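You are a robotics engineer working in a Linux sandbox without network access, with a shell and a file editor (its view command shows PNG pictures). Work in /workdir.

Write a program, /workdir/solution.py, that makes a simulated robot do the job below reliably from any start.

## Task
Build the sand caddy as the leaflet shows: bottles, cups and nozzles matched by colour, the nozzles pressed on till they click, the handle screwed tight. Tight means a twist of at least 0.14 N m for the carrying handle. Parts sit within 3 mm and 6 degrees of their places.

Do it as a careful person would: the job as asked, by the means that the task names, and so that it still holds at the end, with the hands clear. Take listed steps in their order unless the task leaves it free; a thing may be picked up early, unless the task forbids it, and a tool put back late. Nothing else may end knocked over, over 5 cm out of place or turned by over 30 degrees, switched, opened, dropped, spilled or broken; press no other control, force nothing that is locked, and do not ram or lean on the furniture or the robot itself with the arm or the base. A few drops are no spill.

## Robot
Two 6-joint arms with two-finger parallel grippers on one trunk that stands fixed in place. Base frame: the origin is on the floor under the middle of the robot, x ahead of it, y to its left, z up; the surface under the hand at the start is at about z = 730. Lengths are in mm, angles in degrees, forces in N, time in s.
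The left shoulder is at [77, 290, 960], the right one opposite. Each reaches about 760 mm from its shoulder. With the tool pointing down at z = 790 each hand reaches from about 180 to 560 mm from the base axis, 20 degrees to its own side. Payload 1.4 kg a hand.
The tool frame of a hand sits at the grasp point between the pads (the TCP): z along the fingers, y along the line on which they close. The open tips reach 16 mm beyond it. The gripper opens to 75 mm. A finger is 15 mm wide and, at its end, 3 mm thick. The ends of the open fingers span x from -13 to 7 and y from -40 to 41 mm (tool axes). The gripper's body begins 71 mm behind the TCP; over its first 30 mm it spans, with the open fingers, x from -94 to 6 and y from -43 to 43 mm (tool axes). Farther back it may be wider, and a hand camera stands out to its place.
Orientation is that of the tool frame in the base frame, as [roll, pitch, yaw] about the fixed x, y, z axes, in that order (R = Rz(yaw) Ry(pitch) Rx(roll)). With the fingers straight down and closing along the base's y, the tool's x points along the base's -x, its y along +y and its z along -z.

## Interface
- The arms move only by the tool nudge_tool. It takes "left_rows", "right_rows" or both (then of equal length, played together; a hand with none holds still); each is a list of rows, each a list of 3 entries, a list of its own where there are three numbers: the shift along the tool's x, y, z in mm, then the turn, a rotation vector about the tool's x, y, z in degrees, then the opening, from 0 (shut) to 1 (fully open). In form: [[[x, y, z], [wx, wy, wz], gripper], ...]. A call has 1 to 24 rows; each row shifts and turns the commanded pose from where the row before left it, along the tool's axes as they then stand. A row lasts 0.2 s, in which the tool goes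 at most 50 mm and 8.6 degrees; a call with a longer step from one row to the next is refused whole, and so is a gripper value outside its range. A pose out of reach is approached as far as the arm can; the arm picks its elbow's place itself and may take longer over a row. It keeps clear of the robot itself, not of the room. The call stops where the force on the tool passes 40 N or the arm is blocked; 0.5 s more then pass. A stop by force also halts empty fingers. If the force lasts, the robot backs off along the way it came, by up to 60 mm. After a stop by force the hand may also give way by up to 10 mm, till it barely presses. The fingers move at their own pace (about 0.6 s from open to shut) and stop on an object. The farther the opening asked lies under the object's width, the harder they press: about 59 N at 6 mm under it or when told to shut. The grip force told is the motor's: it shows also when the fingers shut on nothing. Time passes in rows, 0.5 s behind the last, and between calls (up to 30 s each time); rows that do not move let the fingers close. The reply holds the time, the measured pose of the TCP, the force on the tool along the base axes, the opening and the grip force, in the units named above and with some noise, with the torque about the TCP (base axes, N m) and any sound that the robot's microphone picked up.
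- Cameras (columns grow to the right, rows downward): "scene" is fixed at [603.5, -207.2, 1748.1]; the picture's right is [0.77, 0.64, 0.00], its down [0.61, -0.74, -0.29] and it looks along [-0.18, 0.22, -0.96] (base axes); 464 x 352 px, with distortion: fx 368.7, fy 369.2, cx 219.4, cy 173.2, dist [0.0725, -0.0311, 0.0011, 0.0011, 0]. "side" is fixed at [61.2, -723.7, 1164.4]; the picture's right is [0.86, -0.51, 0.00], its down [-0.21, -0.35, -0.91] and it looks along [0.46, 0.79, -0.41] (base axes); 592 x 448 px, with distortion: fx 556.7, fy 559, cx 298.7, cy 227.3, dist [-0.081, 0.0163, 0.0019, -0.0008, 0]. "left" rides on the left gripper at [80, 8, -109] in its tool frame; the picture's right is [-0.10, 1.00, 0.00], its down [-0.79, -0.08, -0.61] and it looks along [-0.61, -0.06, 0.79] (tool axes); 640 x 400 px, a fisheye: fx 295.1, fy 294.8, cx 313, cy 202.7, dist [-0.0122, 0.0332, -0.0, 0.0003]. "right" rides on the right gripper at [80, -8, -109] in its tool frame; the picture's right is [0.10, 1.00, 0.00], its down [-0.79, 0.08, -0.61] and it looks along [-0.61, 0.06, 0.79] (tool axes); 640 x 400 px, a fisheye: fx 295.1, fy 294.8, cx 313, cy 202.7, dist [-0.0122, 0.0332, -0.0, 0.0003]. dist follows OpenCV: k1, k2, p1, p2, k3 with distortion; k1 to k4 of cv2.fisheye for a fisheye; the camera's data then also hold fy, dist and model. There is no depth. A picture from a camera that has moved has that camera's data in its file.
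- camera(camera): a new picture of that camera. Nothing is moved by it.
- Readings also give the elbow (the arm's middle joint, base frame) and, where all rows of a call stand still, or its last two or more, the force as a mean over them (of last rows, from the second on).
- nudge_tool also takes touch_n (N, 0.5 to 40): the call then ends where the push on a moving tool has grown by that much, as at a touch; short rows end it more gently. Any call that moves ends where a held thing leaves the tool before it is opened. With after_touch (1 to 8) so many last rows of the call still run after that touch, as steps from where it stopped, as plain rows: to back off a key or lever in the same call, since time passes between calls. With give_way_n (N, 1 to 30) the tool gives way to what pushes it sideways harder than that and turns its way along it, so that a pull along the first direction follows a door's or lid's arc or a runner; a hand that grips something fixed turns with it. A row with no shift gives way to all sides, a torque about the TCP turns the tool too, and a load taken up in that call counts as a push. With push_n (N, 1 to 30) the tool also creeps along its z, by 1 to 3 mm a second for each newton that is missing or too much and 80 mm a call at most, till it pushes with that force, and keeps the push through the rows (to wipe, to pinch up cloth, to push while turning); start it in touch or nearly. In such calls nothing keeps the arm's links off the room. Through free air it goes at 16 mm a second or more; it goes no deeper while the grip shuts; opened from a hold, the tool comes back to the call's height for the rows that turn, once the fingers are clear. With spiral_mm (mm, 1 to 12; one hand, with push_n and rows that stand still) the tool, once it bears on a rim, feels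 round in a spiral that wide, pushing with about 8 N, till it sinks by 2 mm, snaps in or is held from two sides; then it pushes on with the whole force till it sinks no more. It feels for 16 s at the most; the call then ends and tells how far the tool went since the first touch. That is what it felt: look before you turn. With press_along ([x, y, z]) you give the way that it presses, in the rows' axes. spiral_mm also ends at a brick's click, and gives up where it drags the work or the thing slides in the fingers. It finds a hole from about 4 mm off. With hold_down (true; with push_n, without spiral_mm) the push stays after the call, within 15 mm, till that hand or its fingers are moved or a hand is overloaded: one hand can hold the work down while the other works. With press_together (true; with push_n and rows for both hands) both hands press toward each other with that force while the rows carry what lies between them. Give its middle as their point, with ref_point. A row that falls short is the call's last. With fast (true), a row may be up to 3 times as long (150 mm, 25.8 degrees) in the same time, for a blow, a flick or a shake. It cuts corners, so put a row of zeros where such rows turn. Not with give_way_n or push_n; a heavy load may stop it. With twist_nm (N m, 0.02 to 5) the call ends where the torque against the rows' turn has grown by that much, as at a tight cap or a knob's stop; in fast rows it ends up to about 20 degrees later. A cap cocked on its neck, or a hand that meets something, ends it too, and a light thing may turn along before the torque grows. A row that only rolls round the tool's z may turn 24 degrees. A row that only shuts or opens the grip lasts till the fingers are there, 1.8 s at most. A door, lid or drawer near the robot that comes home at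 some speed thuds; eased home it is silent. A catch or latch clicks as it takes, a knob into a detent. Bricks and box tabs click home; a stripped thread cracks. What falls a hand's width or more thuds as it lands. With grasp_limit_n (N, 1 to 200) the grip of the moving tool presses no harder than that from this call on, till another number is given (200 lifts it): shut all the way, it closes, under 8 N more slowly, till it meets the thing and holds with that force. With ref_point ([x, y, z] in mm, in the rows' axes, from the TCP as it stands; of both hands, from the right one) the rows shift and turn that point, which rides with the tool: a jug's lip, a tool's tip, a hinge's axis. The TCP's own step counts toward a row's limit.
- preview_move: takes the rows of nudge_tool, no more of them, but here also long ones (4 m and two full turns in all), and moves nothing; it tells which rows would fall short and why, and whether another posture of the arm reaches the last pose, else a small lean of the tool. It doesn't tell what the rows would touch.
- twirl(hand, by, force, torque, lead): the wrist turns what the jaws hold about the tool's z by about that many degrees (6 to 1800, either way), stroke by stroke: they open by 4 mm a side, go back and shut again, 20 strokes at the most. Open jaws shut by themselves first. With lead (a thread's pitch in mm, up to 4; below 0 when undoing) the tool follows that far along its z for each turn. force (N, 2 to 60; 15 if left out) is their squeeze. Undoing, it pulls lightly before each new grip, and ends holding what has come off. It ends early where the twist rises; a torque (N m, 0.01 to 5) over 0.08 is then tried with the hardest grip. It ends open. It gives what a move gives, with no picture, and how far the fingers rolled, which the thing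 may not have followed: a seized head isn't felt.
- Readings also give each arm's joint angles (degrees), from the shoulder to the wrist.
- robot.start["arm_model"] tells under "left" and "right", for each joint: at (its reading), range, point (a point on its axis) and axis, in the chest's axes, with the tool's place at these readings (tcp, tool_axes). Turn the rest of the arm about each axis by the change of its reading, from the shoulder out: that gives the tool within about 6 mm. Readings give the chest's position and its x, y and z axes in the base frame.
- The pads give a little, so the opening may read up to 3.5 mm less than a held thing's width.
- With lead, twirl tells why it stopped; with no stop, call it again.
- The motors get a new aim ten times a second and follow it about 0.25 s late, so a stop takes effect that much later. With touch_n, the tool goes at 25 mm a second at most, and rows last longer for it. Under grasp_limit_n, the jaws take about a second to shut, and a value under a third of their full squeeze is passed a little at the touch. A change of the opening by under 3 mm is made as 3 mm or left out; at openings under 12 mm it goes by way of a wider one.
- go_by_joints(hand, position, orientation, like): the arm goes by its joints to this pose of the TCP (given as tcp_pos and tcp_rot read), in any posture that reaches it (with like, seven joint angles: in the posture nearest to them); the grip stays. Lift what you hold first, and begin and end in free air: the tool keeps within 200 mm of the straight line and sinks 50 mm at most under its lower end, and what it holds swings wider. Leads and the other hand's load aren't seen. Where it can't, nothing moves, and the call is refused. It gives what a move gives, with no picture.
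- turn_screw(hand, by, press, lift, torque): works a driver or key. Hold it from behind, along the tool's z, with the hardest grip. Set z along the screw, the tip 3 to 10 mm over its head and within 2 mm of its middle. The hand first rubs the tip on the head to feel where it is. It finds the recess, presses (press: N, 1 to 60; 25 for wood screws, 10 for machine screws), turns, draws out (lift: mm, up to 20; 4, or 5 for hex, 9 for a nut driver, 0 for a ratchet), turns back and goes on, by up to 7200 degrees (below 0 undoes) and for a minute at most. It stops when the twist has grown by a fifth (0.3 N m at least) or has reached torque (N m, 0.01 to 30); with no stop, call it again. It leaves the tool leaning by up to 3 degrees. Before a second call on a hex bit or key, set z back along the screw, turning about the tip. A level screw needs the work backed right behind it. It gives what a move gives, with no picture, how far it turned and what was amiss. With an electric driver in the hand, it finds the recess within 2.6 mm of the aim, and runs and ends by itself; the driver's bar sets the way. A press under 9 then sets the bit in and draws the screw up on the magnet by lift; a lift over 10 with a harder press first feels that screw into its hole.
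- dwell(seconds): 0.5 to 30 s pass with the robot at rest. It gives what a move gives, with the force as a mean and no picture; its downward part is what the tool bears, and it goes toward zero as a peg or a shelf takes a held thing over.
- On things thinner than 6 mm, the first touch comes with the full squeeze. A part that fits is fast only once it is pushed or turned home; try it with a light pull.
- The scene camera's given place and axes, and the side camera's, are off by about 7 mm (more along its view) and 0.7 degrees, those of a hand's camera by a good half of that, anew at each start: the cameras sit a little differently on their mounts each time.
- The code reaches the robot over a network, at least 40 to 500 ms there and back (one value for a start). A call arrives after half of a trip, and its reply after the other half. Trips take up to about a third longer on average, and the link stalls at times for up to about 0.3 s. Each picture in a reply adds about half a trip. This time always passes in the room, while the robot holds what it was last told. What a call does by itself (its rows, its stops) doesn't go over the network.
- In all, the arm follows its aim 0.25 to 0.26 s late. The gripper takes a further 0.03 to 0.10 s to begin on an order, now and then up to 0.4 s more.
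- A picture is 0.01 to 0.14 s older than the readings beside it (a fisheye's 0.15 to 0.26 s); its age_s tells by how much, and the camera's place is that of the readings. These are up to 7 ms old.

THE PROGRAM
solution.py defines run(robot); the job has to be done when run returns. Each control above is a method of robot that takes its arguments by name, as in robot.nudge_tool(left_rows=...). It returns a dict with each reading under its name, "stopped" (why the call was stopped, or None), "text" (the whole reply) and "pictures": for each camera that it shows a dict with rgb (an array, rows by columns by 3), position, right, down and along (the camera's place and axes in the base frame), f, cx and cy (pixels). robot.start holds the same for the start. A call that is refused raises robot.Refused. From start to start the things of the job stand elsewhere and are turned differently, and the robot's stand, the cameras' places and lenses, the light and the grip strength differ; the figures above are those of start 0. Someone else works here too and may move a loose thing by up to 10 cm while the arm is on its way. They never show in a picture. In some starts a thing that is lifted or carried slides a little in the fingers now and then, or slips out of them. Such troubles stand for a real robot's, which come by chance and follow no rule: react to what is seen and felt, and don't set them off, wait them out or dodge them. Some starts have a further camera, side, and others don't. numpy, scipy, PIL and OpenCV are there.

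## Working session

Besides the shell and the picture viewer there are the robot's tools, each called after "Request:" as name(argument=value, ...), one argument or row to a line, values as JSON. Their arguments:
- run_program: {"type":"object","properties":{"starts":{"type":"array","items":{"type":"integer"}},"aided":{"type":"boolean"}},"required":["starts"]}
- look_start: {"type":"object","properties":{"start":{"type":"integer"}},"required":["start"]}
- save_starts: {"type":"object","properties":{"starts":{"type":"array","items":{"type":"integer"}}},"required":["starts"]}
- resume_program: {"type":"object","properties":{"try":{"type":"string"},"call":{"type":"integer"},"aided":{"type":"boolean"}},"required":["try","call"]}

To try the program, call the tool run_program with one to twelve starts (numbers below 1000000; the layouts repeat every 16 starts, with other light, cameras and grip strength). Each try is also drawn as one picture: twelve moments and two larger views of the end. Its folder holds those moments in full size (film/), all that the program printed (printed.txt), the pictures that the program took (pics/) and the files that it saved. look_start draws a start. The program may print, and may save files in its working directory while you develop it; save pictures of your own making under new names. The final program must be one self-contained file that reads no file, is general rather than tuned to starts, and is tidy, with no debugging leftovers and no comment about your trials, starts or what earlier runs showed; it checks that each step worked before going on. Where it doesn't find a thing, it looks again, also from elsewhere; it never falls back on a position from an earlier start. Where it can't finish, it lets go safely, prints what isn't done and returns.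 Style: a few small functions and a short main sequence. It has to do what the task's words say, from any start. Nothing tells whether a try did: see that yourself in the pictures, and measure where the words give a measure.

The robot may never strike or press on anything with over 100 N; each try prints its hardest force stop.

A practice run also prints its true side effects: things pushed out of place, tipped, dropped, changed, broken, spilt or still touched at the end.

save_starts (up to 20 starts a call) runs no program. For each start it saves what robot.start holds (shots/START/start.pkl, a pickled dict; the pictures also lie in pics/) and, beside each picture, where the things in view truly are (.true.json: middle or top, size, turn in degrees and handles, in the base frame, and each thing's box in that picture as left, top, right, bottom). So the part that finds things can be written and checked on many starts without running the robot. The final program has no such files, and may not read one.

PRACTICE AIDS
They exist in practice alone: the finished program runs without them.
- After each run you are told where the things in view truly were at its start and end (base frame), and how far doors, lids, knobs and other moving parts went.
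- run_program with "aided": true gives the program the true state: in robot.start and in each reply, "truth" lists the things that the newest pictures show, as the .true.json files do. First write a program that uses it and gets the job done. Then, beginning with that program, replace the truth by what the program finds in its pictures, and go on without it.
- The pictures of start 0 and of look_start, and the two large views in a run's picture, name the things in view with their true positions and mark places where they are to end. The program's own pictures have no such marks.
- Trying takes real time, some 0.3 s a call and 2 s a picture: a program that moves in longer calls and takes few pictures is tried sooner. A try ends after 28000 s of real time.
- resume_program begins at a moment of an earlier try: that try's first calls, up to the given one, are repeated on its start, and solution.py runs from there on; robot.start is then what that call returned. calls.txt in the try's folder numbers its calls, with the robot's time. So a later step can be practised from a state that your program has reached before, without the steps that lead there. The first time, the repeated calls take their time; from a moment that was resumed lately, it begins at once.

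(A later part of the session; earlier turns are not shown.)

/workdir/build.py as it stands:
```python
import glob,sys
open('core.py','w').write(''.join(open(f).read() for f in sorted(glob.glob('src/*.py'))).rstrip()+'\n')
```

```bash
cd /workdir && ls && python3 build.py && wc -l core.py src/*.py && cat src/a_geometry.py
```

```text
__pycache__
build.py
cal0.pkl
cal1.pkl
cal_004_start12.pkl
cal_004_start8.pkl
chaos.py
core.py
dev.py
dev.txt
devlib.py
dump.py
edit.py
exp1.py
exp10.py
exp11.py
exp12.py
exp14.py
exp2.py
exp3.py
exp4.py
exp5.py
exp6.py
exp7.py
exp8.py
exp9.py
finger.pkl
full.py
geo.py
kin.py
mont.py
offline.py
peek.py
pics
runs
shots
solution.py
solution_full_stub.py
src
src_v1
src_v2
src_v3
start0
t1.py
t10.py
t11.py
t12.py
t13.py
t14.py
t15.py
t16.py
t17.py
t18.py
t19.py
t2.py
t20.py
t21.py
t22.py
t23.py
t24.py
t25.py
t26.py
t27.py
t28.py
t29.py
t3.py
t30.py
t31.py
t32.py
t33.py
t34.py
t35.py
t35b.py
t35c.py
t36.py
t37.py
t4.py
t5.py
t6.py
t7.py
t8.py
t9.py
vis0.py
vis1.py
  1315 core.py
   208 src/a_geometry.py
   224 src/b_vision.py
   222 src/c_arm.py
   189 src/d_scene.py
   194 src/e_handling.py
   278 src/f_task.py
  2630 total
"""Build the sand caddy: bottles into their cups, nozzles onto the bottles, the handle onto the stud.

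Every part is a turned shape whose outline is fitted to the hand cameras' pictures. The same fits
calibrate the arms, whose true poses differ from their readings. Lengths are in mm, angles in degrees.
"""
from contextlib import suppress

import cv2
import numpy as np
from numpy.linalg import inv, norm
from scipy.ndimage import gaussian_filter1d
from scipy.spatial.transform import Rotation

COLOURS = ["red", "yellow", "green", "blue", "purple"]  # the cups, anticlockwise
TABLE = 730.0
CUP_RING, CUP_FLOOR, CUP_RIM = 56.0, 14.0, 31.4
STUD_TOP, COLLAR_TOP, COLLAR_WIDTH, THREAD = 34.0, 20.0, 22.0, 4.0
SHOULDER, BOTTLE_TOP, HANDLE_TOP = 68.2, 77.0, 157.0
UP = np.array([0.0, 0.0, 1.0])


class Failure(Exception):
    """A step that could not be done."""


# ---------------------------------------------------------------- rigid motions

def pose(turn=(0, 0, 0), at=(0, 0, 0)):
    """A 4x4 pose from a rotation (vector or matrix) and a place."""
    turn = np.asarray(turn, float)
    result = np.eye(4)
    result[:3, :3] = turn if turn.ndim == 2 else cv2.Rodrigues(np.radians(turn))[0]
    result[:3, 3] = at
    return result


def step(change):
    """The pose of a shift and a rotation vector, given as six numbers."""
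    return pose(change[3:], change[:3])


def change(motion):
    """The six numbers of a pose: the reverse of step."""
    return np.r_[motion[:3, 3], Rotation.from_matrix(motion[:3, :3]).as_rotvec(degrees=True)]


def apply(motion, points):
    return np.asarray(points, float) @ motion[:3, :3].T + motion[:3, 3]


def shifted(start, by):
    return pose(at=by) @ start


def between(start, goal, part):
    return start @ step(change(inv(start) @ goal) * part)


def lean_of(upright):
    """How far a pose's z axis is from the vertical."""
    return np.degrees(np.arccos(np.clip(upright[2, 2], -1, 1)))


def pointing(heading, tilt, at=(0, 0, 0)):
    """A tool pose whose fingers point down, tilted forward along the heading."""
    return pose((0, 0, heading), at) @ pose((0, 180 - tilt, 0))


def heading_of(tool):
    return np.degrees(np.arctan2(-tool[0, 1], tool[1, 1]))


def block(low, high, spacing=16):
    """A grid of points that fills a box."""
    axes = [np.linspace(a, b, int((b - a) / spacing) + 2) for a, b in zip(low, high)]
    return np.stack(np.meshgrid(*axes), -1).reshape(-1, 3)


# ---------------------------------------------------------------- the parts

class Lathe:
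    """A turned surface, from profile points (radius, height, paint of the face that starts there)."""

    def __init__(self, *profile):
        self.points = np.array([point[:2] for point in profile], float)
        self.paints = np.array([point[2] for point in profile[:-1]], "U12")
        self.start, self.run = self.points[:-1], np.diff(self.points, axis=0)
        self.run[self.run[:, 1] == 0, 1] = 0.01
        self.middle = UP * (self.points[:, 1].min() + self.points[:, 1].max()) / 2
        self.reach = norm(self.points - self.middle[1:], axis=1).max()

    def hit(self, eye, rays):
        """For each ray, the distance (in ray lengths) to the surface and the paint there."""
        slope = np.where(np.abs(rays[:, 2:]) < 1e-6, 1e-6, rays[:, 2:])
        near, span = (self.start[:, 1] - eye[2]) / slope, self.run[:, 1] / slope
        p, q = eye[:2] + near[..., None] * rays[:, None, :2], span[..., None] * rays[:, None, :2]
        a = (q * q).sum(2) - self.run[:, 0] ** 2
        b = (p * q).sum(2) - self.start[:, 0] * self.run[:, 0]
        c = (p * p).sum(2) - self.start[:, 0] ** 2
        with np.errstate(all="ignore"):
            root = np.sqrt(b * b - a * c)
            along = np.stack([(root - b) / a, (-root - b) / a])
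            depth = near + along * span
            depth = np.where((along >= 0) & (along <= 1) & (depth > 0), depth, np.inf).min(0)
        return depth.min(1), self.paints[depth.argmin(1)]

    def lines(self, eye, spacing):
        """Points and tangents on every line that may show as an edge from the eye."""
        points, tangents = [], []
        facing = np.arctan2(eye[1], eye[0])
        for radius, height in self.points[self.points[:, 0] > 0]:
            angle = facing + np.linspace(0, 2 * np.pi, int(2 * np.pi * radius / spacing) + 4, endpoint=False)
            points.append(np.c_[radius * np.cos(angle), radius * np.sin(angle), np.full(len(angle), height)])
            tangents.append(np.c_[-np.sin(angle), np.cos(angle), 0 * angle])
        for (radius, height), (widen, rise) in zip(self.start, self.run):
            count = int(abs(rise) / spacing * norm(eye[:2]) / norm(eye - UP * height))
            cosine = (radius + widen / rise * (eye[2] - height)) / (norm(eye[:2]) + 1e-9)
            if count and abs(cosine) < 1:
                for angle in facing + np.arccos(cosine) * np.array([-1, 1]):
                    out = np.array([np.cos(angle), np.sin(angle), 0])
                    line = widen * out + rise * UP
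                    points.append(radius * out + height * UP + np.outer((np.arange(count) + 0.5) / count, line))
                    tangents.append(np.tile(line / norm(line), (count, 1)))
        return np.vstack(points), np.vstack(tangents)


class Thing:
    """A part of the caddy. Its place is relative to its carrier: a hand, another part or (None) the room."""

    def __init__(self, kind, colour, surfaces, lying=None):
        self.kind, self.surfaces, self.profile = kind, surfaces, surfaces[0][0].points
        self.colour, self.name = colour, f"{colour} {kind}" if colour in COLOURS else kind
        self.paint = f"{colour} sand" if kind == "bottle" else colour
        self.radius, self.height = self.profile.max(0)
        self.width = COLLAR_WIDTH if kind == "foot" else 2 * self.radius  # where the fingers take it
        self.lying, self.upset = lying, False  # its lean when it lies, and whether it may have fallen over
        self.carrier, self.place = None, None
        self.base, self.home, self.entry = None, None, None  # what it goes on, its place there, how deep it goes on

    @property
    def pose(self):
        return self.place if self.carrier is None else self.carrier.pose @ self.place

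    @property
    def middle(self):
        return apply(self.pose, UP * self.height / 2)

    @property
    def seat(self):
        return (self.base.pose @ self.home)[:3, 3]

    def put(self, where, carrier=None):
        self.carrier, self.place = carrier, where if carrier is None else inv(carrier.pose) @ where

    def stances(self, headings):
        """The leans and headings in which it has to be looked for."""
        return [(0, 0)] + [(self.lying, heading) for heading in headings if self.upset]

    def resting(self, point, lean=0, heading=0, floor=TABLE + 3):
        """Its pose when it touches the floor with its middle over a point, leaning along a heading."""
        turn = pose((0, 0, heading)) @ pose((0, lean, 0))
        lowest = (self.profile @ [-abs(turn[2, 0]), turn[2, 2]]).min()
        return shifted(turn, (*(point[:2] - turn[:2, 2] * self.height / 2), floor - lowest))


def cup_place(colour):
    """The middle of a cup's floor on the foot."""
    angle = np.radians(72 * COLOURS.index(colour))
    return pose(at=(CUP_RING * np.cos(angle), CUP_RING * np.sin(angle), CUP_FLOOR))


def make_foot():
    rim = CUP_RIM - CUP_FLOOR
    cups = [(Lathe((21.05, 0, c), (21.05, rim, c), (17.75, rim, c), (17.75, 0, c)), cup_place(c)) for c in COLOURS]
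    disc = Lathe((85, 0, "plain"), (85, CUP_FLOOR, "plain"), (11, CUP_FLOOR, "plain"), (11, COLLAR_TOP, "plain"),
                 (4, COLLAR_TOP, "plain"), (4, STUD_TOP, "plain"), (0, STUD_TOP, ""))
    return Thing("foot", None, [(disc, pose()), *cups])


def make_bottle(c):
    sand = f"{c} sand"
    shape = Lathe((0, 0, sand), (15.5, 0, sand), (16.4, 1, sand), (16.4, 59.6, "white"), (17, 63, "white"), (13, SHOULDER, "white"),
                  (9, SHOULDER, "white"), (9, 75, "white"), (7, BOTTLE_TOP, "white"), (0, BOTTLE_TOP, ""))
    return Thing("bottle", c, [(shape, pose())], 90)


def make_nozzle(c):
    shape = Lathe((0, 0, c), (12.3, 0, c), (12.3, 11.7, c), (11, 13.2, c), (5.95, 13.2, c), (2.1, 31, c), (0, 31, ""))
    return Thing("nozzle", c, [(shape, pose())], 90)


def make_handle():
    shape = Lathe((0, 0, "plain"), (11, 0, "plain"), (11, 14, "plain"), (10.5, 14, "wood"), (7.4, 29, "wood"), (7.4, 121, "wood"),
                  (11, 129, "wood"), (17, 133, "wood"), (17, 152, "wood"), (12, HANDLE_TOP, "wood"), (0, HANDLE_TOP, ""))
    return Thing("handle", "wood", [(shape, pose())], 87.4)


def make_parts():
    """The foot, and the parts that go on it in the leaflet's order."""
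    foot, handle = make_foot(), make_handle()
    bottles, nozzles = [make_bottle(c) for c in COLOURS[::-1]], [make_nozzle(c) for c in COLOURS[::-1]]
    for bottle, nozzle in zip(bottles, nozzles):
        bottle.base, bottle.home, bottle.entry = foot, cup_place(bottle.colour), CUP_RIM - CUP_FLOOR
        nozzle.base, nozzle.home, nozzle.entry = bottle, pose(at=UP * SHOULDER), BOTTLE_TOP - SHOULDER
    handle.base, handle.home, handle.entry = foot, pose(at=UP * COLLAR_TOP), STUD_TOP - COLLAR_TOP
    return foot, bottles, nozzles, handle
```

```bash
cd /workdir && cat src/b_vision.py
```

```text
# ---------------------------------------------------------------- pictures

# paint: its direction in the plane of log(red / green) and log(blue / green), the tolerance, the least strength
PAINTS = {"red": (0, 22, 0.3), "yellow": (-82, 11, 0.5), "green": (-140, 29, 0.25), "blue": (120, 24, 0.22),
          "purple": (62, 24, 0.25), "wood": (-57, 18, 0.25), "red sand": (-3, 22, 0.2), "yellow sand": (-79, 12, 0.3),
          "green sand": (-138, 26, 0.16), "blue sand": (107, 24, 0.13), "purple sand": (58, 20, 0.15)}
# a finger's outline in tool axes (y counts from its pad): down the outer side, round the tip, up the pad's far edge
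FINGER = np.array([[8.39, 22.18, -54.76], [8.0, 8.73, -21.36], [7.75, 6.21, -14.6], [7.26, 2.62, 7.92], [7.6, 1.26, 12.3],
                   [4.9, 0, 15.02], [-5.29, 0, 15.23], [-17.5, 0, 1.72], [-32.47, 0, -22.28], [-49.64, 0, -47.31]])


def chroma(rgb):
    logs = np.log(np.maximum(rgb, 0) + 6)
    return logs[..., 0] - logs[..., 1], logs[..., 2] - logs[..., 1]


def likeness(rgb, paint):
    """How much colours look like a paint, from 0 to 1."""
    red, blue = chroma(rgb)
    hue, tolerance, strength = PAINTS[paint]
    off = (np.degrees(np.arctan2(blue, red)) - hue + 180) % 360 - 180
    return np.clip(2 - 1.2 * np.abs(off) / tolerance, 0, 1) * np.clip(2 * np.hypot(red, blue) / strength - 1, 0, 1)


def bounds(inner, outer, paint):
    """How much the colours on the two sides of an edge look like the border of a paint, from 0 to 1."""
    inside, outside = (red + 1j * blue for red, blue in (chroma(inner), chroma(outer)))
    if paint == "finger":
        return np.clip((105 - inner.max(2)) / 25, 0, 1) * (outer.sum(2) > 1.2 * inner.sum(2))
    if paint == "wood":
        return likeness(inner, paint)
    if paint == "white":
        return np.clip(2.5 - abs(inside) / 0.07, 0, 1) * np.clip(0.5 + abs(outside) / 0.3, 0, 1)
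    if paint.endswith("sand"):  # a bottle's glossy wall takes on some of the colour behind it
        hue, _, strength = PAINTS[paint]
        pure = 2.4 * strength * np.exp(1j * np.radians(hue))
        share = (inside - outside) * np.conj(pure - outside) / (abs(pure - outside) + 0.05) / abs(pure)
        tinted = np.clip(8 * (inside / pure).real, 0, 1) * np.clip(4 - 4 * (outside / pure).real, 0, 1)
        return tinted * np.clip(5 * share.real - 0.5, 0, 1) * np.clip(3 - abs(np.angle(share, deg=True)) / 15, 0, 1)
    as_strong = np.clip(2 * abs(outside) / (abs(inside) + 1e-6) - 0.6, 0, 1)
    return likeness(inner, paint) * (1 - 0.9 * likeness(outer, paint) * as_strong)


def balanced(rgb):
    """The picture without its colour cast, judged by its grey things."""
    sample = cv2.GaussianBlur(rgb, (0, 0), 1.5)[::3, ::3].reshape(-1, 3)
    tints = np.stack(chroma(sample[(sample.max(1) > 30) & (sample.max(1) < 245)]), 1)
    cast = np.zeros(2)
    for window in (0.2, 0.14, 0.1, 0.07, 0.07):
        grey = tints[norm(tints - cast, axis=1) < window]
        cast = grey.mean(0) if len(grey) else cast
    return rgb / np.exp([cast[0], 0, cast[1]]).astype(np.float32)


class Picture:
    """A hand camera's picture. Points and rays are in the camera's frame."""

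    def __init__(self, data):
        self.rgb = balanced(np.asarray(data["rgb"], np.float32))
        self.focal, self.centre = np.array([data["f"], data["fy"]]), np.array([data["cx"], data["cy"]])
        self.lens = np.array(data["dist"], float)
        self.clear = np.zeros(self.rgb.shape[:2], np.uint8)
        cv2.circle(self.clear, tuple(int(c) for c in self.centre), int(1.12 * self.focal[0]), 1, -1)
        self.clear[:4] = self.clear[-4:] = self.clear[:, :4] = self.clear[:, -4:] = 0

    def pixels(self, points):
        out = np.maximum(norm(points[..., :2], axis=-1), 1e-9)
        angle = np.arctan2(out, points[..., 2])
        bent = angle * np.polyval([*self.lens[::-1], 1], angle * angle)
        return points[..., :2] * (bent / out)[..., None] * self.focal + self.centre

    def ray(self, pixel):
        flat = (np.asarray(pixel) - self.centre) / self.focal
        angles = np.linspace(0, 1.5, 300)
        angle = np.interp(norm(flat), angles * np.polyval([*self.lens[::-1], 1], angles ** 2), angles)
        return np.r_[flat / (norm(flat) + 1e-9) * np.sin(angle), np.cos(angle)]

    def sample(self, pixels, image=None):
        """The picture's (or another layer's) values at a grid of pixels."""
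        pixels = pixels.astype(np.float32)
        return cv2.remap(self.rgb if image is None else image, pixels[..., 0], pixels[..., 1], cv2.INTER_LINEAR)

    def shows(self, pixels):
        return self.sample(pixels[None], self.clear)[0] > 0 if len(pixels) else np.zeros(0, bool)

    def hide_gripper(self, tool, opening):
        body = [[8, y, -60] for y in (-70, -35, 0, 35, 70)] + [[30, y, -110] for y in (70, 0, -70)]
        finger = np.vstack([[8, 32, -64], FINGER, [-85, 0, -62], [8, 0, -75]]) + [0, opening / 2, 0]
        for corners in (np.array(body), finger, finger * [1, -1, 1]):
            shape = self.pixels(apply(tool, corners)).round().astype(np.int32)
            cv2.fillPoly(self.clear, [shape], 0)
            cv2.polylines(self.clear, [shape], True, 0, 5)

    def blobs(self, paint):
        """The middles and areas of the patches of a paint, largest first."""
        mask = (likeness(cv2.GaussianBlur(self.rgb, (0, 0), 1), paint) > 0.7).astype(np.uint8) & self.clear
        _, _, stats, middles = cv2.connectedComponentsWithStats(mask)
        found = sorted(zip(middles[1:], stats[1:, cv2.CC_STAT_AREA]), key=lambda blob: -blob[1])
        return [blob for blob in found if blob[1] >= 15]

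    def edges(self, pixels, normals, paints, reach):
        """How far along each normal the edge of its paint lies, and how clear that edge is (0 to 1)."""
        offsets = np.arange(-round(reach) - 4, round(reach) + 4.01, 0.5)
        line = pixels[:, None] + offsets[:, None] * normals[:, None]
        across = normals[:, None, ::-1] * [1, -1]
        colours = sum(self.sample(line + side * across) for side in (-1, 0, 1)) / 3
        vivid = colours - 0.6 * colours.mean(2, keepdims=True)
        slope = 2 * norm(gaussian_filter1d(vivid, 1.6, axis=1, order=1, mode="nearest"), axis=2)
        smooth = gaussian_filter1d(colours, 1.5, axis=1, mode="nearest")
        inner, outer = smooth[:, 4:-12], smooth[:, 13:-3]
        fitting = np.zeros(inner.shape[:2])
        for paint in set(paints):
            fitting[paints == paint] = bounds(inner[paints == paint], outer[paints == paint], paint)
        before, here, after, offsets = slope[:, 7:-9], slope[:, 8:-8], slope[:, 9:-7], offsets[8:-8]
        score = np.sqrt(here) * fitting * (here >= before) * (here > after) * (1 - 0.4 * (offsets / reach) ** 2)
        best = np.arange(len(score)), score.argmax(1)
        finer = 0.25 * (before - after)[best] / np.minimum((before - 2 * here + after)[best], -1e-6)
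        found = (score[best] > 0) & (fitting[best] > 0.4) & (here[best] > 2.5)
        return np.where(found, offsets[best[1]] + finer, 0), found * np.clip(here[best] / 8, 0, 1)


def sand_colour(picture, bottle):
    """The colour of the sand in a bottle at a pose, allowing for the ground that its wall mirrors; None if hidden."""
    eye, tints = inv(bottle)[:3, 3], []
    for radius, heights, arc in ((16.4, (53, 55, 57), 0.8), (32, (0,), 1.8)):
        angles = np.arctan2(eye[1], eye[0]) + np.linspace(-arc, arc, 11)
        pixels = picture.pixels(apply(bottle, [(radius * np.cos(a), radius * np.sin(a), z) for a in angles for z in heights]))
        if picture.shows(pixels).mean() < 0.4:
            return None
        tints.append(complex(*chroma(np.median(picture.sample(pixels[None])[0, picture.shows(pixels)], axis=0))))
    return max(COLOURS, key=lambda c: ((tints[0] - 0.4 * tints[1]) * np.exp(-1j * np.radians(PAINTS[f"{c} sand"][0]))).real)


def cast(scene, rays):
    """What rays from the camera meet in a scene {thing: pose}: its number in the scene, the paint and the depth."""
    who, paints, depths = np.full(len(rays), -1), np.full(len(rays), "", "U12"), np.full(len(rays), np.inf)
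    for number, (thing, where) in enumerate(scene.items()):
        for lathe, offset in thing.surfaces:
            near = np.flatnonzero(norm(np.cross(rays, apply(where @ offset, lathe.middle)), axis=1)
                                  < lathe.reach * norm(rays, axis=1))
            if len(near):
                back = inv(where @ offset)
                depth, paint = lathe.hit(back[:3, 3], rays[near] @ back[:3, :3].T)
                first = depth < depths[near]
                who[near[first]], paints[near[first]], depths[near[first]] = number, paint[first], depth[first]
    return who, paints, depths


def outline(picture, scene, thing):
    """The visible borders of a thing's paints: points (in its frame), their pixels' outward normals, the paints."""
    where, number = scene[thing], list(scene).index(thing)
    points, tangents = [], []
    for lathe, offset in thing.surfaces:
        if set(lathe.paints) != {"plain"}:
            on, along = lathe.lines(inv(where @ offset)[:3, 3], np.clip(norm(where[:3, 3]) / 110, 1.2, 4))
            points.append(apply(offset, on))
            tangents.append(along @ (where @ offset)[:3, :3].T)
    points, tangents = np.vstack(points), np.vstack(tangents)
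    seen = apply(where, points)
    side = np.cross(seen, tangents)
    side /= norm(side, axis=1, keepdims=True) + 1e-9
    (who_a, paint_a, depth_a), (who_b, paint_b, depth_b) = cast(scene, seen - 0.03 * side), cast(scene, seen + 0.03 * side)
    own_a = (who_a == number) & (paint_a != "plain") & (np.abs(depth_a - 1) < 0.03)
    own_b = (who_b == number) & (paint_b != "plain") & (np.abs(depth_b - 1) < 0.03)
    own_a &= ~(own_b & (paint_a == "white"))
    pixels = picture.pixels(seen)
    normals = (picture.pixels(seen + 0.1 * tangents) - pixels)[:, ::-1] * [1, -1]
    normals /= norm(normals, axis=1, keepdims=True) + 1e-12
    outward = ((picture.pixels(seen + 0.1 * side) - pixels) * normals).sum(1) * np.where(own_a, 1, -1)
    differ = paint_a.astype("U3") != paint_b.astype("U3")  # a cup and the sand of its colour look too much alike
    keep = differ & (own_a | own_b) & picture.shows(pixels)
    return points[keep], (normals * np.sign(outward)[:, None])[keep], np.where(own_a, paint_a, paint_b)[keep]


def fit(picture, borders, locate, mean, covariance, reaches):
    """Find the unknowns that lay borders on the picture's edges.

    borders(x) lists groups of (points, normals, paints); locate(x) gives each group's pose in the camera's frame.
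    Returns the unknowns, their covariance and, for each group, how many points show and how many lie on an edge.
    """
    x, prior = mean.copy(), inv(covariance)
    for reach in reaches:
        groups = borders(x)
        normals, paints = np.vstack([group[1] for group in groups]), np.concatenate([group[2] for group in groups])
        if not len(paints):
            return mean, covariance, [(0, 0)] * len(groups)

        def pixels(at):
            return picture.pixels(np.vstack([apply(where, group[0]) for where, group in zip(locate(at), groups)]))

        here = pixels(x)
        offsets, clarity = picture.edges(here, normals, paints, reach)
        slopes = np.array([((pixels(x + 0.01 * unit) - here) * normals).sum(1) / 0.01 for unit in np.eye(len(x))]).T
        move = np.zeros(len(x))
        for scale in reach * np.array([1, 0.5, 0.3, 0.3]):
            weights = clarity / (1 + ((slopes @ move - offsets) / scale) ** 2) ** 2 / (1.5 * scale) ** 2
            information = slopes.T @ (slopes * weights[:, None]) + prior
            move = np.linalg.solve(information, slopes.T @ (weights * offsets) + prior @ (mean - x))
        x = x + move
    on_edge = (clarity > 0) & (np.abs(slopes @ move - offsets) < 1.1)
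    parts = np.split(on_edge, np.cumsum([len(group[0]) for group in groups])[:-1])
    return x, inv(information), [(len(part), int(part.sum())) for part in parts]


def find_mount(picture, mount, opening):
    """The camera's true pose in the tool's frame, from the fingers' outline in its picture."""
    ends = FINGER + [0, opening / 2, 0]
    points = np.linspace(ends[:-1], ends[1:], 15)[1::2].reshape(-1, 3)
    tangents = np.tile(np.diff(ends, axis=0), (7, 1))
    points, tangents = np.vstack([points, points * [1, -1, 1]]), np.vstack([tangents, tangents * [-1, 1, -1]])

    def locate(x):
        return [inv(mount @ step(x))]

    def borders(x):
        seen, further = (picture.pixels(apply(locate(x)[0], points + part * tangents)) for part in (0, 0.01))
        normals = (further - seen)[:, ::-1] * [-1, 1]
        return [(points, normals / norm(normals, axis=1, keepdims=True), np.full(len(points), "finger"))]

    spread = np.diag(np.square([2, 2, 5, 0.3, 0.3, 0.3]))
    x, _, [(shown, matched)] = fit(picture, borders, locate, np.zeros(6), spread, (22, 16, 12, 8, 5, 3, 2, 2))
    return mount @ step(x), matched / shown
```

```bash
cd /workdir && cat src/c_arm.py src/d_scene.py
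```

```text
# ---------------------------------------------------------------- the arms

JOINTS = [0, 1, 3, 4, 5, 6]
FRICTION = np.array([0.27, 0.8, 0.65, 0.5, 0.45, 0.38])  # how far a moving joint trails its command
STIFFNESS = np.radians([80, 80, 80, 11, 11, 11])  # N m for a degree of trailing
PLAY = np.array([0.15, 0, 0, 0, 0.08, 0.08])  # how far a link trails its motor
# an arm's unknown errors: its base's pose, its joints' zeros, its sag, its hand's pose, and the hand's passing error
BASE, ZEROS, SAG, HAND, PASSING = slice(0, 6), slice(6, 12), slice(12, 15), slice(15, 21), slice(21, 27)
ERROR_SPREAD = np.array([15, 15, 4, 0.6, 0.8, 3, 0.1, 0.8, 0.8, 3, 2, 1.5, 0.3, 0.2, 0.3,
                         0.7, 0.5, 0.7, 0.2, 0.25, 0.2, 0.4, 0.5, 0.4, 0.1, 0.1, 0.1])
GIVE = 0.15  # mm that the hand gives, unread, for a newton
ELBOW_BEND = 38  # the least bend at which the elbow still steers well
STAND_FRONT, STAND_TOP, BASE_RADIUS = 168, 900, 70  # the hand has to stay before or above the robot's stand, off its base
TRAYS_FRONT, TRAYS_TOP = 345, TABLE + 19  # and, but for its fingers, before or above the trays
# the hand's rails, motor, camera and camera boom
HAND_BULK = np.vstack([block((-94, -75, -95), (8, 75, -62)), block((-90, -45, -240), (0, 45, -95), 25),
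                       block((62, -26, -128), (98, 26, -92)), block((0, -10, -130), (62, 10, -110))])


class Arm:
    """One arm: its kinematics, its calibration against the pictures, and its moves."""

    def __init__(self, robot, side, things):
        self.robot, self.side, self.things = robot, side, things
        start, model = robot.start, robot.start["arm_model"][side]
        chest = pose(Rotation.from_matrix(np.transpose(start["chest axes"])).as_matrix(), start["chest position"])
        self.zero, self.limits = np.array(model["at"])[JOINTS], np.array(model["range"])[JOINTS]
        self.points = apply(chest, model["point"])[JOINTS]
        self.axes = np.array(model["axis"])[JOINTS] @ chest[:3, :3].T
        self.axes /= norm(self.axes, axis=1, keepdims=True)
        self.home = chest @ pose(Rotation.from_matrix(np.transpose(model["tool_axes"])).as_matrix(), model["tcp"])
        self.base = self.points[0]
        self.errors, self.doubt = np.zeros(len(ERROR_SPREAD)), np.diag(ERROR_SPREAD ** 2)
        self.motors = self.links = self.zero
        self.trim, self.clicked, self.other, self.views_taken = np.zeros(6), False, None, 0
        self.read(start)
        self.command, self.grip = self.motors, 1.0
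        camera = start["pictures"][side]
        axes = Rotation.from_matrix(np.transpose([camera["right"], camera["down"], camera["along"]])).as_matrix()
        self.mount = inv(self.chain(self.motors)[0]) @ pose(axes, camera["position"])

    def chain(self, angles):
        """The tool's pose at these joint angles, with each joint's axis and point."""
        link, axes, points = np.eye(4), [], []
        for axis, point, angle in zip(self.axes, self.points, angles - self.zero):
            axes.append(link[:3, :3] @ axis)
            points.append(apply(link, point))
            turn = pose(axis * angle)
            turn[:3, 3] = point - turn[:3, :3] @ point
            link = link @ turn
        return link @ self.home, np.array(axes), np.array(points)

    def jacobian(self, angles):
        """The tool's shift (mm) and turn for a radian of each joint."""
        tool, axes, points = self.chain(angles)
        return np.vstack([np.cross(axes, tool[:3, 3] - points).T, axes.T])

    def true(self, links, errors=None):
        """Where the hand truly is when its links are at these angles."""
        errors = self.errors if errors is None else errors
        upper, fore, wrist = np.radians(np.cumsum(links[1:4]))
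        sag = np.r_[0, errors[SAG] * [np.sin(upper), np.sin(fore), np.sin(wrist)], 0, 0]
        stand = pose(errors[BASE][3:], self.base + errors[BASE][:3]) @ pose(at=-self.base)
        return stand @ self.chain(links + errors[ZEROS] + sag)[0] @ step(errors[HAND] + errors[PASSING])

    @property
    def pose(self):
        return self.true(self.links)

    @property
    def load(self):
        return next((thing for thing in self.things if thing.carrier is self), None)

    def grips(self, thing):
        return abs(self.opening - thing.width) < 5

    def solve(self, goal, near=None, model=None):
        """The joint angles that put the hand at a pose, or None."""
        angles, weights = self.links if near is None else near, np.array([1, 1, 1, 200, 200, 200])
        for _ in range(30):
            tool = (model or self.true)(angles)
            miss = np.r_[goal[:3, 3] - tool[:3, 3], np.radians(change(goal @ inv(tool))[3:])] * weights
            if np.abs(miss).max() < 0.02:
                return angles
            slopes = self.jacobian(angles) * weights[:, None]
            turn = np.degrees(np.linalg.solve(slopes.T @ slopes + 20 * np.eye(6), slopes.T @ miss))
            angles = np.clip(angles + turn * min(1, 25 / np.abs(turn).max()), *(self.limits + [2, -2]).T)
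        return None

    def reaches(self, goal):
        angles = self.solve(goal)
        if angles is None or angles[2] < ELBOW_BEND:
            return False
        (x, _, z), read = apply(goal, HAND_BULK).T, apply(self.chain(angles)[0], HAND_BULK)
        off_stand = (read[:, 0] > STAND_FRONT) | (read[:, 2] > STAND_TOP)
        off_base = norm((read - self.base)[:, :2], axis=1) > BASE_RADIUS
        return (off_stand & off_base & (z > np.where(x > TRAYS_FRONT, TRAYS_TOP, TABLE + 4))).all()

    def may_go(self, *goals):
        """Ask the robot whether it would go through some poses."""
        tools = [self.chain(angles)[0] for angles in (self.command, *map(self.solve, goals))]
        rows = [change(inv(here) @ there).tolist() for here, there in zip(tools, tools[1:])]
        reply = self.robot.preview_move(**{f"{self.side}_rows": [[row[:3], row[3:], self.grip] for row in rows]})
        return "fall short" not in reply["text"]

    def read(self, reply):
        side = self.side
        tool = pose(Rotation.from_euler("xyz", reply[f"{side}_tcp_rot"], degrees=True).as_matrix(), reply[f"{side}_tcp_pos"])
        rounded = np.array(reply[f"{side}_joint angles"])[JOINTS]
        exact = self.solve(tool, rounded, lambda angles: self.chain(angles)[0])
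        self.motors = rounded if exact is None else exact
        self.links = np.clip(self.links, self.motors - PLAY, self.motors + PLAY)
        self.opening, self.squeeze = reply[f"{side}_opening"], reply[f"{side}_grasp_force"]
        self.force, self.torque = np.array(reply[f"{side}_wrist_force"]), np.array(reply[f"{side}_torque"])
        self.clicked |= "snap" in reply["text"] or "click" in reply["text"]

    def send(self, commands, rest=2, **options):
        """Play joint commands, one a row, and then rest for some rows. Tells whether they ran without a stop."""
        tools, rows = [self.chain(angles)[0] for angles in [self.command, *commands]], []
        for here, there in zip(tools, tools[1:]):
            whole = change(inv(here) @ there)
            count = int(max(norm(whole[:3]) / 48, norm(whole[3:]) / 8.4)) + 1
            for index in range(count):
                row = change(inv(between(here, there, index / count)) @ between(here, there, (index + 1) / count))
                rows.append([row[:3].tolist(), row[3:].tolist(), self.grip])
        rows += [[[0, 0, 0], [0, 0, 0], self.grip]] * rest
        for first in range(0, len(rows), 24):
            reply = self.robot.nudge_tool(**{f"{self.side}_rows": rows[first:first + 24]}, **options)
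            self.read(reply)
            stopped = reply["stopped"] or "out of reach" in reply["text"]
            if stopped:
                self.anchor()
                break
        else:
            self.command = commands[-1] if commands else self.command
        if self.load and not self.grips(self.load):
            raise Failure(f"the {self.load.name} has slipped out of the fingers")
        return not stopped

    def anchor(self):
        """Command the pose that the arm is in: that takes all push out of it, and makes its command known."""
        tool, self.command = self.chain(self.motors)[0], self.motors
        angles = Rotation.from_matrix(tool[:3, :3]).as_euler("xyz", degrees=True)
        with suppress(self.robot.Refused):
            self.read(self.robot.go_by_joints(hand=self.side, position=tool[:3, 3].tolist(), orientation=angles.tolist()))

    def follow(self, path, rest=2, **options):
        """Take the hand through true poses, one a row, each joint led by as much as its friction holds it back."""
        links, commands = self.links, []
        lead = np.clip(self.command - links - self.trim, -1.5 * FRICTION - PLAY, 1.5 * FRICTION + PLAY)
        for goal in path:
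            ahead = self.solve(goal, links)
            if ahead is None:
                raise Failure(f"the {self.side} hand can't reach {goal[:3, 3].round()}")
            lead = lead + (np.sign(ahead - links) * (FRICTION + PLAY) - lead) * (1 - np.exp(-np.abs(ahead - links) / 0.7))
            self.trim = self.trim * np.exp(-norm(ahead - links) / 25)
            commands.append(ahead + lead + self.trim)
            links = ahead
        return self.send(commands, rest, **options)

    def lead_for(self, force, point):
        """How far the command must lead the joints to press with a force at a point (in the tool's frame)."""
        here = apply(self.pose, point)
        slopes = np.array([apply(self.true(self.links + 0.1 * unit), point) - here for unit in np.eye(6)]) / np.radians(0.1)
        return slopes @ force / 1000 / STIFFNESS

    def glide(self, *goals, pace=30, rest=2, **options):
        """Move in straight lines through true poses, at so many mm a row."""
        path = [self.pose]
        for goal in goals:
            start, whole = path[-1], change(inv(path[-1]) @ goal)
            count = int(max(norm(whole[:3]) / pace, norm(whole[3:]) / 6.5)) + 1
            path += [between(start, goal, (index + 1) / count) for index in range(count)]
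        return self.follow(path[1:], rest, **options)

    def settle(self, goal, point=(0, 0, 0), within=1.5):
        """Correct till a point (in the tool's frame) is that near to where the goal pose has it, trimming joints that hang."""
        for _ in range(4):
            if norm((apply(self.pose, point) - apply(goal, point)) * [1, 1, 0.6]) > within:
                before = self.solve(goal) - self.links
                self.glide(goal, pace=12, rest=1)
                miss = self.solve(goal) - self.links
                self.trim = self.trim + np.clip(0.5 * miss, -0.4, 0.4) * (miss * before > 0.6 * before ** 2)

    def set_opening(self, width, **options):
        self.grip = float(np.clip(width / 75, 0, 1))
        self.send([], rest=2, **options)

    def picture(self):
        """A picture from the hand's camera, once the arm has come to rest."""
        for _ in range(5):
            before = self.pose
            self.send([], rest=1)
            if norm(change(inv(before) @ self.pose)) < 1:
                break
        picture = Picture(self.robot.camera(camera=self.side)["pictures"][self.side])
        picture.hide_gripper(inv(self.mount), self.opening)
        return picture

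    def bearing(self, point):
        return np.degrees(np.arctan2(point[1] - self.base[1], point[0] - self.base[0]))

    def within_reach(self, goal):
        """The pose, moved toward the arm's base, up, or away from the base as far as it has to be."""
        inward = (self.base - goal[:3, 3]) * [1, 1, 0]
        for distance in range(0, 200, 8):
            for way in (inward / norm(inward), UP, -inward / norm(inward)):
                if self.reaches(shifted(goal, way * distance)):
                    return shifted(goal, way * distance)
        raise Failure(f"the {self.side} hand can't get near {goal[:3, 3].round()}")

    def calibrate_mount(self):
        for attempt in range(3):
            picture = Picture((self.robot.camera(camera=self.side) if attempt else self.robot.start)["pictures"][self.side])
            mount, match = find_mount(picture, self.mount, self.opening)
            if match > 0.6:
                self.mount = mount
                return
            self.glide(shifted(self.pose, (-15, 0, 15)))
        raise Failure(f"the {self.side} camera doesn't show its fingers")


# ---------------------------------------------------------------- seeing where things are

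# how far a thing may be from where it is thought to be: shifts and turns (a carried thing's in its own axes)
STILL = (0, 0, 0, 0, 0, 0)
RESTING, LYING = (2, 2, 0.5, 0, 0, 0), (2, 2, 1, 1, 1, 4)
ROUGH, LYING_ROUGH = (12, 12, 2, 0, 0, 0), (12, 12, 2, 3, 3, 20)
FOOT_RESTING, FOOT_ROUGH = (1.5, 1.5, 0, 0, 0, 1), (12, 12, 0, 0, 0, 8)
SEATED, HELD, SLID = (0.8, 0.8, 0, 0, 0, 0), (2, 0.5, 1, 1, 2, 0), (5, 1, 5, 2, 8, 0)
# what counts as seen: the least number of border points, and the share of them that has to lie on edges
SEEN = {"foot": (100, 0.55), "bottle": (55, 0.42), "nozzle": (25, 0.6), "handle": (70, 0.55)}
NEAR, FAR = (6, 4, 2.5, 2), (16, 11, 7, 4, 2.5, 2)  # how many pixels an edge is sought from its border, round by round
NEAR_EDGE = 170  # where the table begins


class Sighting:
    """One picture fitted with the arm's errors and the places of some things ({thing: spread}) as unknowns.

    The first of these things is the one sought; with a guess, the fit takes it from that place.
    """

    def __init__(self, arm, picture, loose, reaches=NEAR, guess=None):
        self.arm, self.sought = arm, next(iter(loose))
        self.loose = {thing: np.flatnonzero(spread) for thing, spread in loose.items()}
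        self.before = {thing: thing.place for thing in arm.things if thing.place is not None}
        if guess is not None:
            self.before[self.sought] = guess
        spreads = np.concatenate([np.array(spread, float)[self.loose[thing]] for thing, spread in loose.items()])
        mean = np.r_[arm.errors, 0 * spreads]
        covariance = np.diag(np.r_[0 * arm.errors, spreads ** 2])
        covariance[:len(arm.errors), :len(arm.errors)] = arm.doubt
        mean[PASSING] = covariance[PASSING] = covariance[:, PASSING] = 0
        covariance[PASSING, PASSING] = np.diag(ERROR_SPREAD[PASSING] ** 2)

        def borders(x):
            scene = dict(zip(self.before, self.in_camera(x, self.before)))
            return [outline(picture, scene, thing) for thing in loose]

        self.x, self.covariance, counts = fit(picture, borders, lambda x: self.in_camera(x, loose), mean, covariance, reaches)
        self.match = {thing: matched / max(shown, SEEN[thing.kind][0]) for thing, (shown, matched) in zip(loose, counts)}
        if guess is not None and self.sought.kind == "bottle" and self.sought.carrier is None:
            self.match[self.sought] *= sand_colour(picture, *self.in_camera(self.x, [self.sought])) == self.sought.colour
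        self.score = self.match[self.sought]

    def places(self, x):
        places, first = dict(self.before), len(self.arm.errors)
        for thing, free in self.loose.items():
            move = np.zeros(6)
            move[free] = x[first:first + len(free)]
            middle = places[thing] @ pose(at=UP * thing.height / 2)
            axes = middle if thing.carrier else pose(at=middle[:3, 3])
            places[thing], first = axes @ step(move) @ inv(axes) @ places[thing], first + len(free)
        return places

    def in_camera(self, x, things):
        hand, places = self.arm.true(self.arm.links, x[:len(self.arm.errors)]), self.places(x)

        def where(thing):
            if not isinstance(thing, Thing):
                return hand if thing is self.arm else pose() if thing is None else thing.pose
            return where(thing.carrier) @ places[thing]

        back = inv(hand @ self.arm.mount)
        return [back @ where(thing) for thing in things]

    def sees(self, thing):
        return self.match[thing] > SEEN[thing.kind][1]

    def accept(self):
        """Take over the fit if it shows the thing sought. Tells whether it does."""
        if self.sees(self.sought):
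            count, places = len(self.arm.errors), self.places(self.x)
            for thing in filter(self.sees, self.loose):
                thing.place = places[thing]
            self.arm.errors, self.arm.doubt = self.x[:count], self.covariance[:count, :count]
        return self.sees(self.sought)


def best_of(sightings):
    return max(sightings, key=lambda sighting: sighting.score)


def look(arm, loose, reaches=NEAR):
    return Sighting(arm, arm.picture(), loose, reaches).accept()


def on_plane(arm, picture, pixel, height):
    """Where a pixel's ray meets a level plane; None if that is not on the table's reachable part."""
    camera = arm.pose @ arm.mount
    ray = camera[:3, :3] @ picture.ray(pixel)
    if ray[2] > -0.1:
        return None
    point = camera[:3, 3] + ray * (height - camera[2, 3]) / ray[2]
    return point if NEAR_EDGE < point[0] < 680 else None


def guess_foot(arm, picture, height):
    """The foot's pose from the ring of coloured patches at a height above the table, or None."""
    spots = {colour: [point[:2] for point in (on_plane(arm, picture, middle, TABLE + height) for middle, _ in picture.blobs(colour)[:8])
                      if point is not None] for colour in COLOURS}
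    cups = {colour: complex(*cup_place(colour)[:2, 3]) for colour in COLOURS}
    spots = [(cups[colour], complex(*spot)) for colour in COLOURS for spot in spots[colour]]
    best = []
    for cup_a, spot_a in spots:
        for cup_b, spot_b in spots:
            if cup_a != cup_b and abs(abs(spot_b - spot_a) / abs(cup_b - cup_a) - 1) < 0.2:
                turn = (spot_b - spot_a) / (cup_b - cup_a)
                agree = [(cup, spot) for cup, spot in spots if abs(spot_a + (cup - cup_a) * turn - spot) < 17]
                best = max(best, agree, key=lambda pairs: len({cup for cup, _ in pairs}))
    if len({cup for cup, _ in best}) < 4:
        return None
    cups, spots = np.array(best).T
    turn = np.angle(np.vdot(cups - cups.mean(), spots - spots.mean()))
    middle = spots.mean() - cups.mean() * np.exp(1j * turn)
    return pose((0, 0, np.degrees(turn)), (middle.real, middle.imag, TABLE))


def far_limit(lean):
    """How far ahead the hands can take a thing that stands, or one that lies."""
    return 570 if lean else 610


def colour_patches(arm, picture, thing):
    """Poses in which a thing may stand or, if it is upset, lie: judged by the patches of its colour."""
    poses = []
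    for middle, _ in picture.blobs(thing.paint)[:8]:
        for lean, heading in thing.stances(range(0, 360, 30)):
            point = on_plane(arm, picture, middle, TABLE + (thing.radius if lean else 0.4 * thing.height))
            if point is not None and point[0] < far_limit(lean) and norm(point - arm.pose[:3, 3]) < 400:
                rest = thing.resting(point, lean, heading)
                poses.append(shifted(rest, rest[:3, 2] * [1, 1, 0] * thing.height / 6))  # its colour is near its bottom
    return poses


def shaft_edges(arm, picture, handle):
    """Poses in which the handle may stand or, if it is upset, lie: judged by the contrast along both its sides."""
    back, heights, found = inv(arm.pose @ arm.mount), np.linspace(20, 145, 10)[:, None], []
    radii = np.interp(heights, handle.profile[:, 1], handle.profile[:, 0])
    grid = block((NEAR_EDGE, -300, 0), (far_limit(0), 300, 0), 4)[::2] + arm.pose[:3, 3] * [0, 1, 0]
    for lean, heading in handle.stances(range(0, 360, 7)):
        rest, points = handle.resting(np.zeros(2), lean, heading), grid[grid[:, 0] < far_limit(lean)]
        middles = apply(back, points[:, None] + apply(rest, heights * UP)).astype(np.float32)
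        across = np.cross(middles, (back @ rest)[:3, 2].astype(np.float32))
        across /= norm(across, axis=2, keepdims=True)
        score = 1
        for side in (-1, 1):
            inner, outer = (picture.pixels(middles + np.float32(side * (radii + by)) * across) for by in (-3, 3))
            shown = picture.sample(inner, picture.clear) & picture.sample(outer, picture.clear)
            inner, outer = picture.sample(inner), picture.sample(outer)
            score = score * (np.minimum(norm(inner - outer, axis=2), 30) * likeness(inner, "wood") * shown).mean(1)
        for _ in range(3):
            found.append((score.max(), shifted(rest, points[score.argmax()])))
            score = score * (norm(points - points[score.argmax()], axis=1) > 25)
    return [guess for _, guess in found[:3] + sorted(found[3:], key=lambda pair: -pair[0])[:10]]


def lies(place):
    return lean_of(place) > 45


def spot(arm, picture, thing, thorough=False):
    """Place a loose thing by a picture: where it was, or else anywhere. Tells whether it shows.

    A lying thing can have a standing one's outline, so a thorough look weighs all poses, the known one favoured.
    """
    sightings = []
    if thing.place is not None:
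        sightings.append(Sighting(arm, picture, {thing: LYING if lies(thing.place) else RESTING}, FAR))
        if sightings[0].sees(thing):
            sightings[0].score += 0.1
            if not thorough or sightings[0].score > 1:
                return sightings[0].accept()
    others = [other for other in arm.things if other is not thing and other.place is not None]
    guesses = [guess for guess in (shaft_edges if thing.kind == "handle" else colour_patches)(arm, picture, thing)
               if all(norm((other.middle - apply(guess, UP * thing.height / 2))[:2]) > other.radius for other in others)]
    if thing.upset and thing.base in others:
        guesses.append(thing.base.pose @ thing.home)
    sightings += [Sighting(arm, picture, {thing: LYING_ROUGH if lies(guess) else ROUGH}, FAR, guess) for guess in guesses]
    return bool(sightings) and best_of(sightings).accept()


def survey(arm, wanted):
    """Place the wanted things, and the other loose parts in view, by a new picture. Returns the ones that show."""
    picture, back = arm.picture(), inv(arm.pose @ arm.mount)
    loose = [thing for thing in arm.things if thing.base and thing.carrier is None]
    in_view = [thing for thing in loose if thing.place is not None and thing not in wanted
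               and picture.shows(picture.pixels(apply(back, [thing.middle])))[0] and norm(apply(back, thing.middle)) < 400]
    return [thing for thing in [*wanted, *in_view] if spot(arm, picture, thing, thing.upset and thing in wanted)]
```

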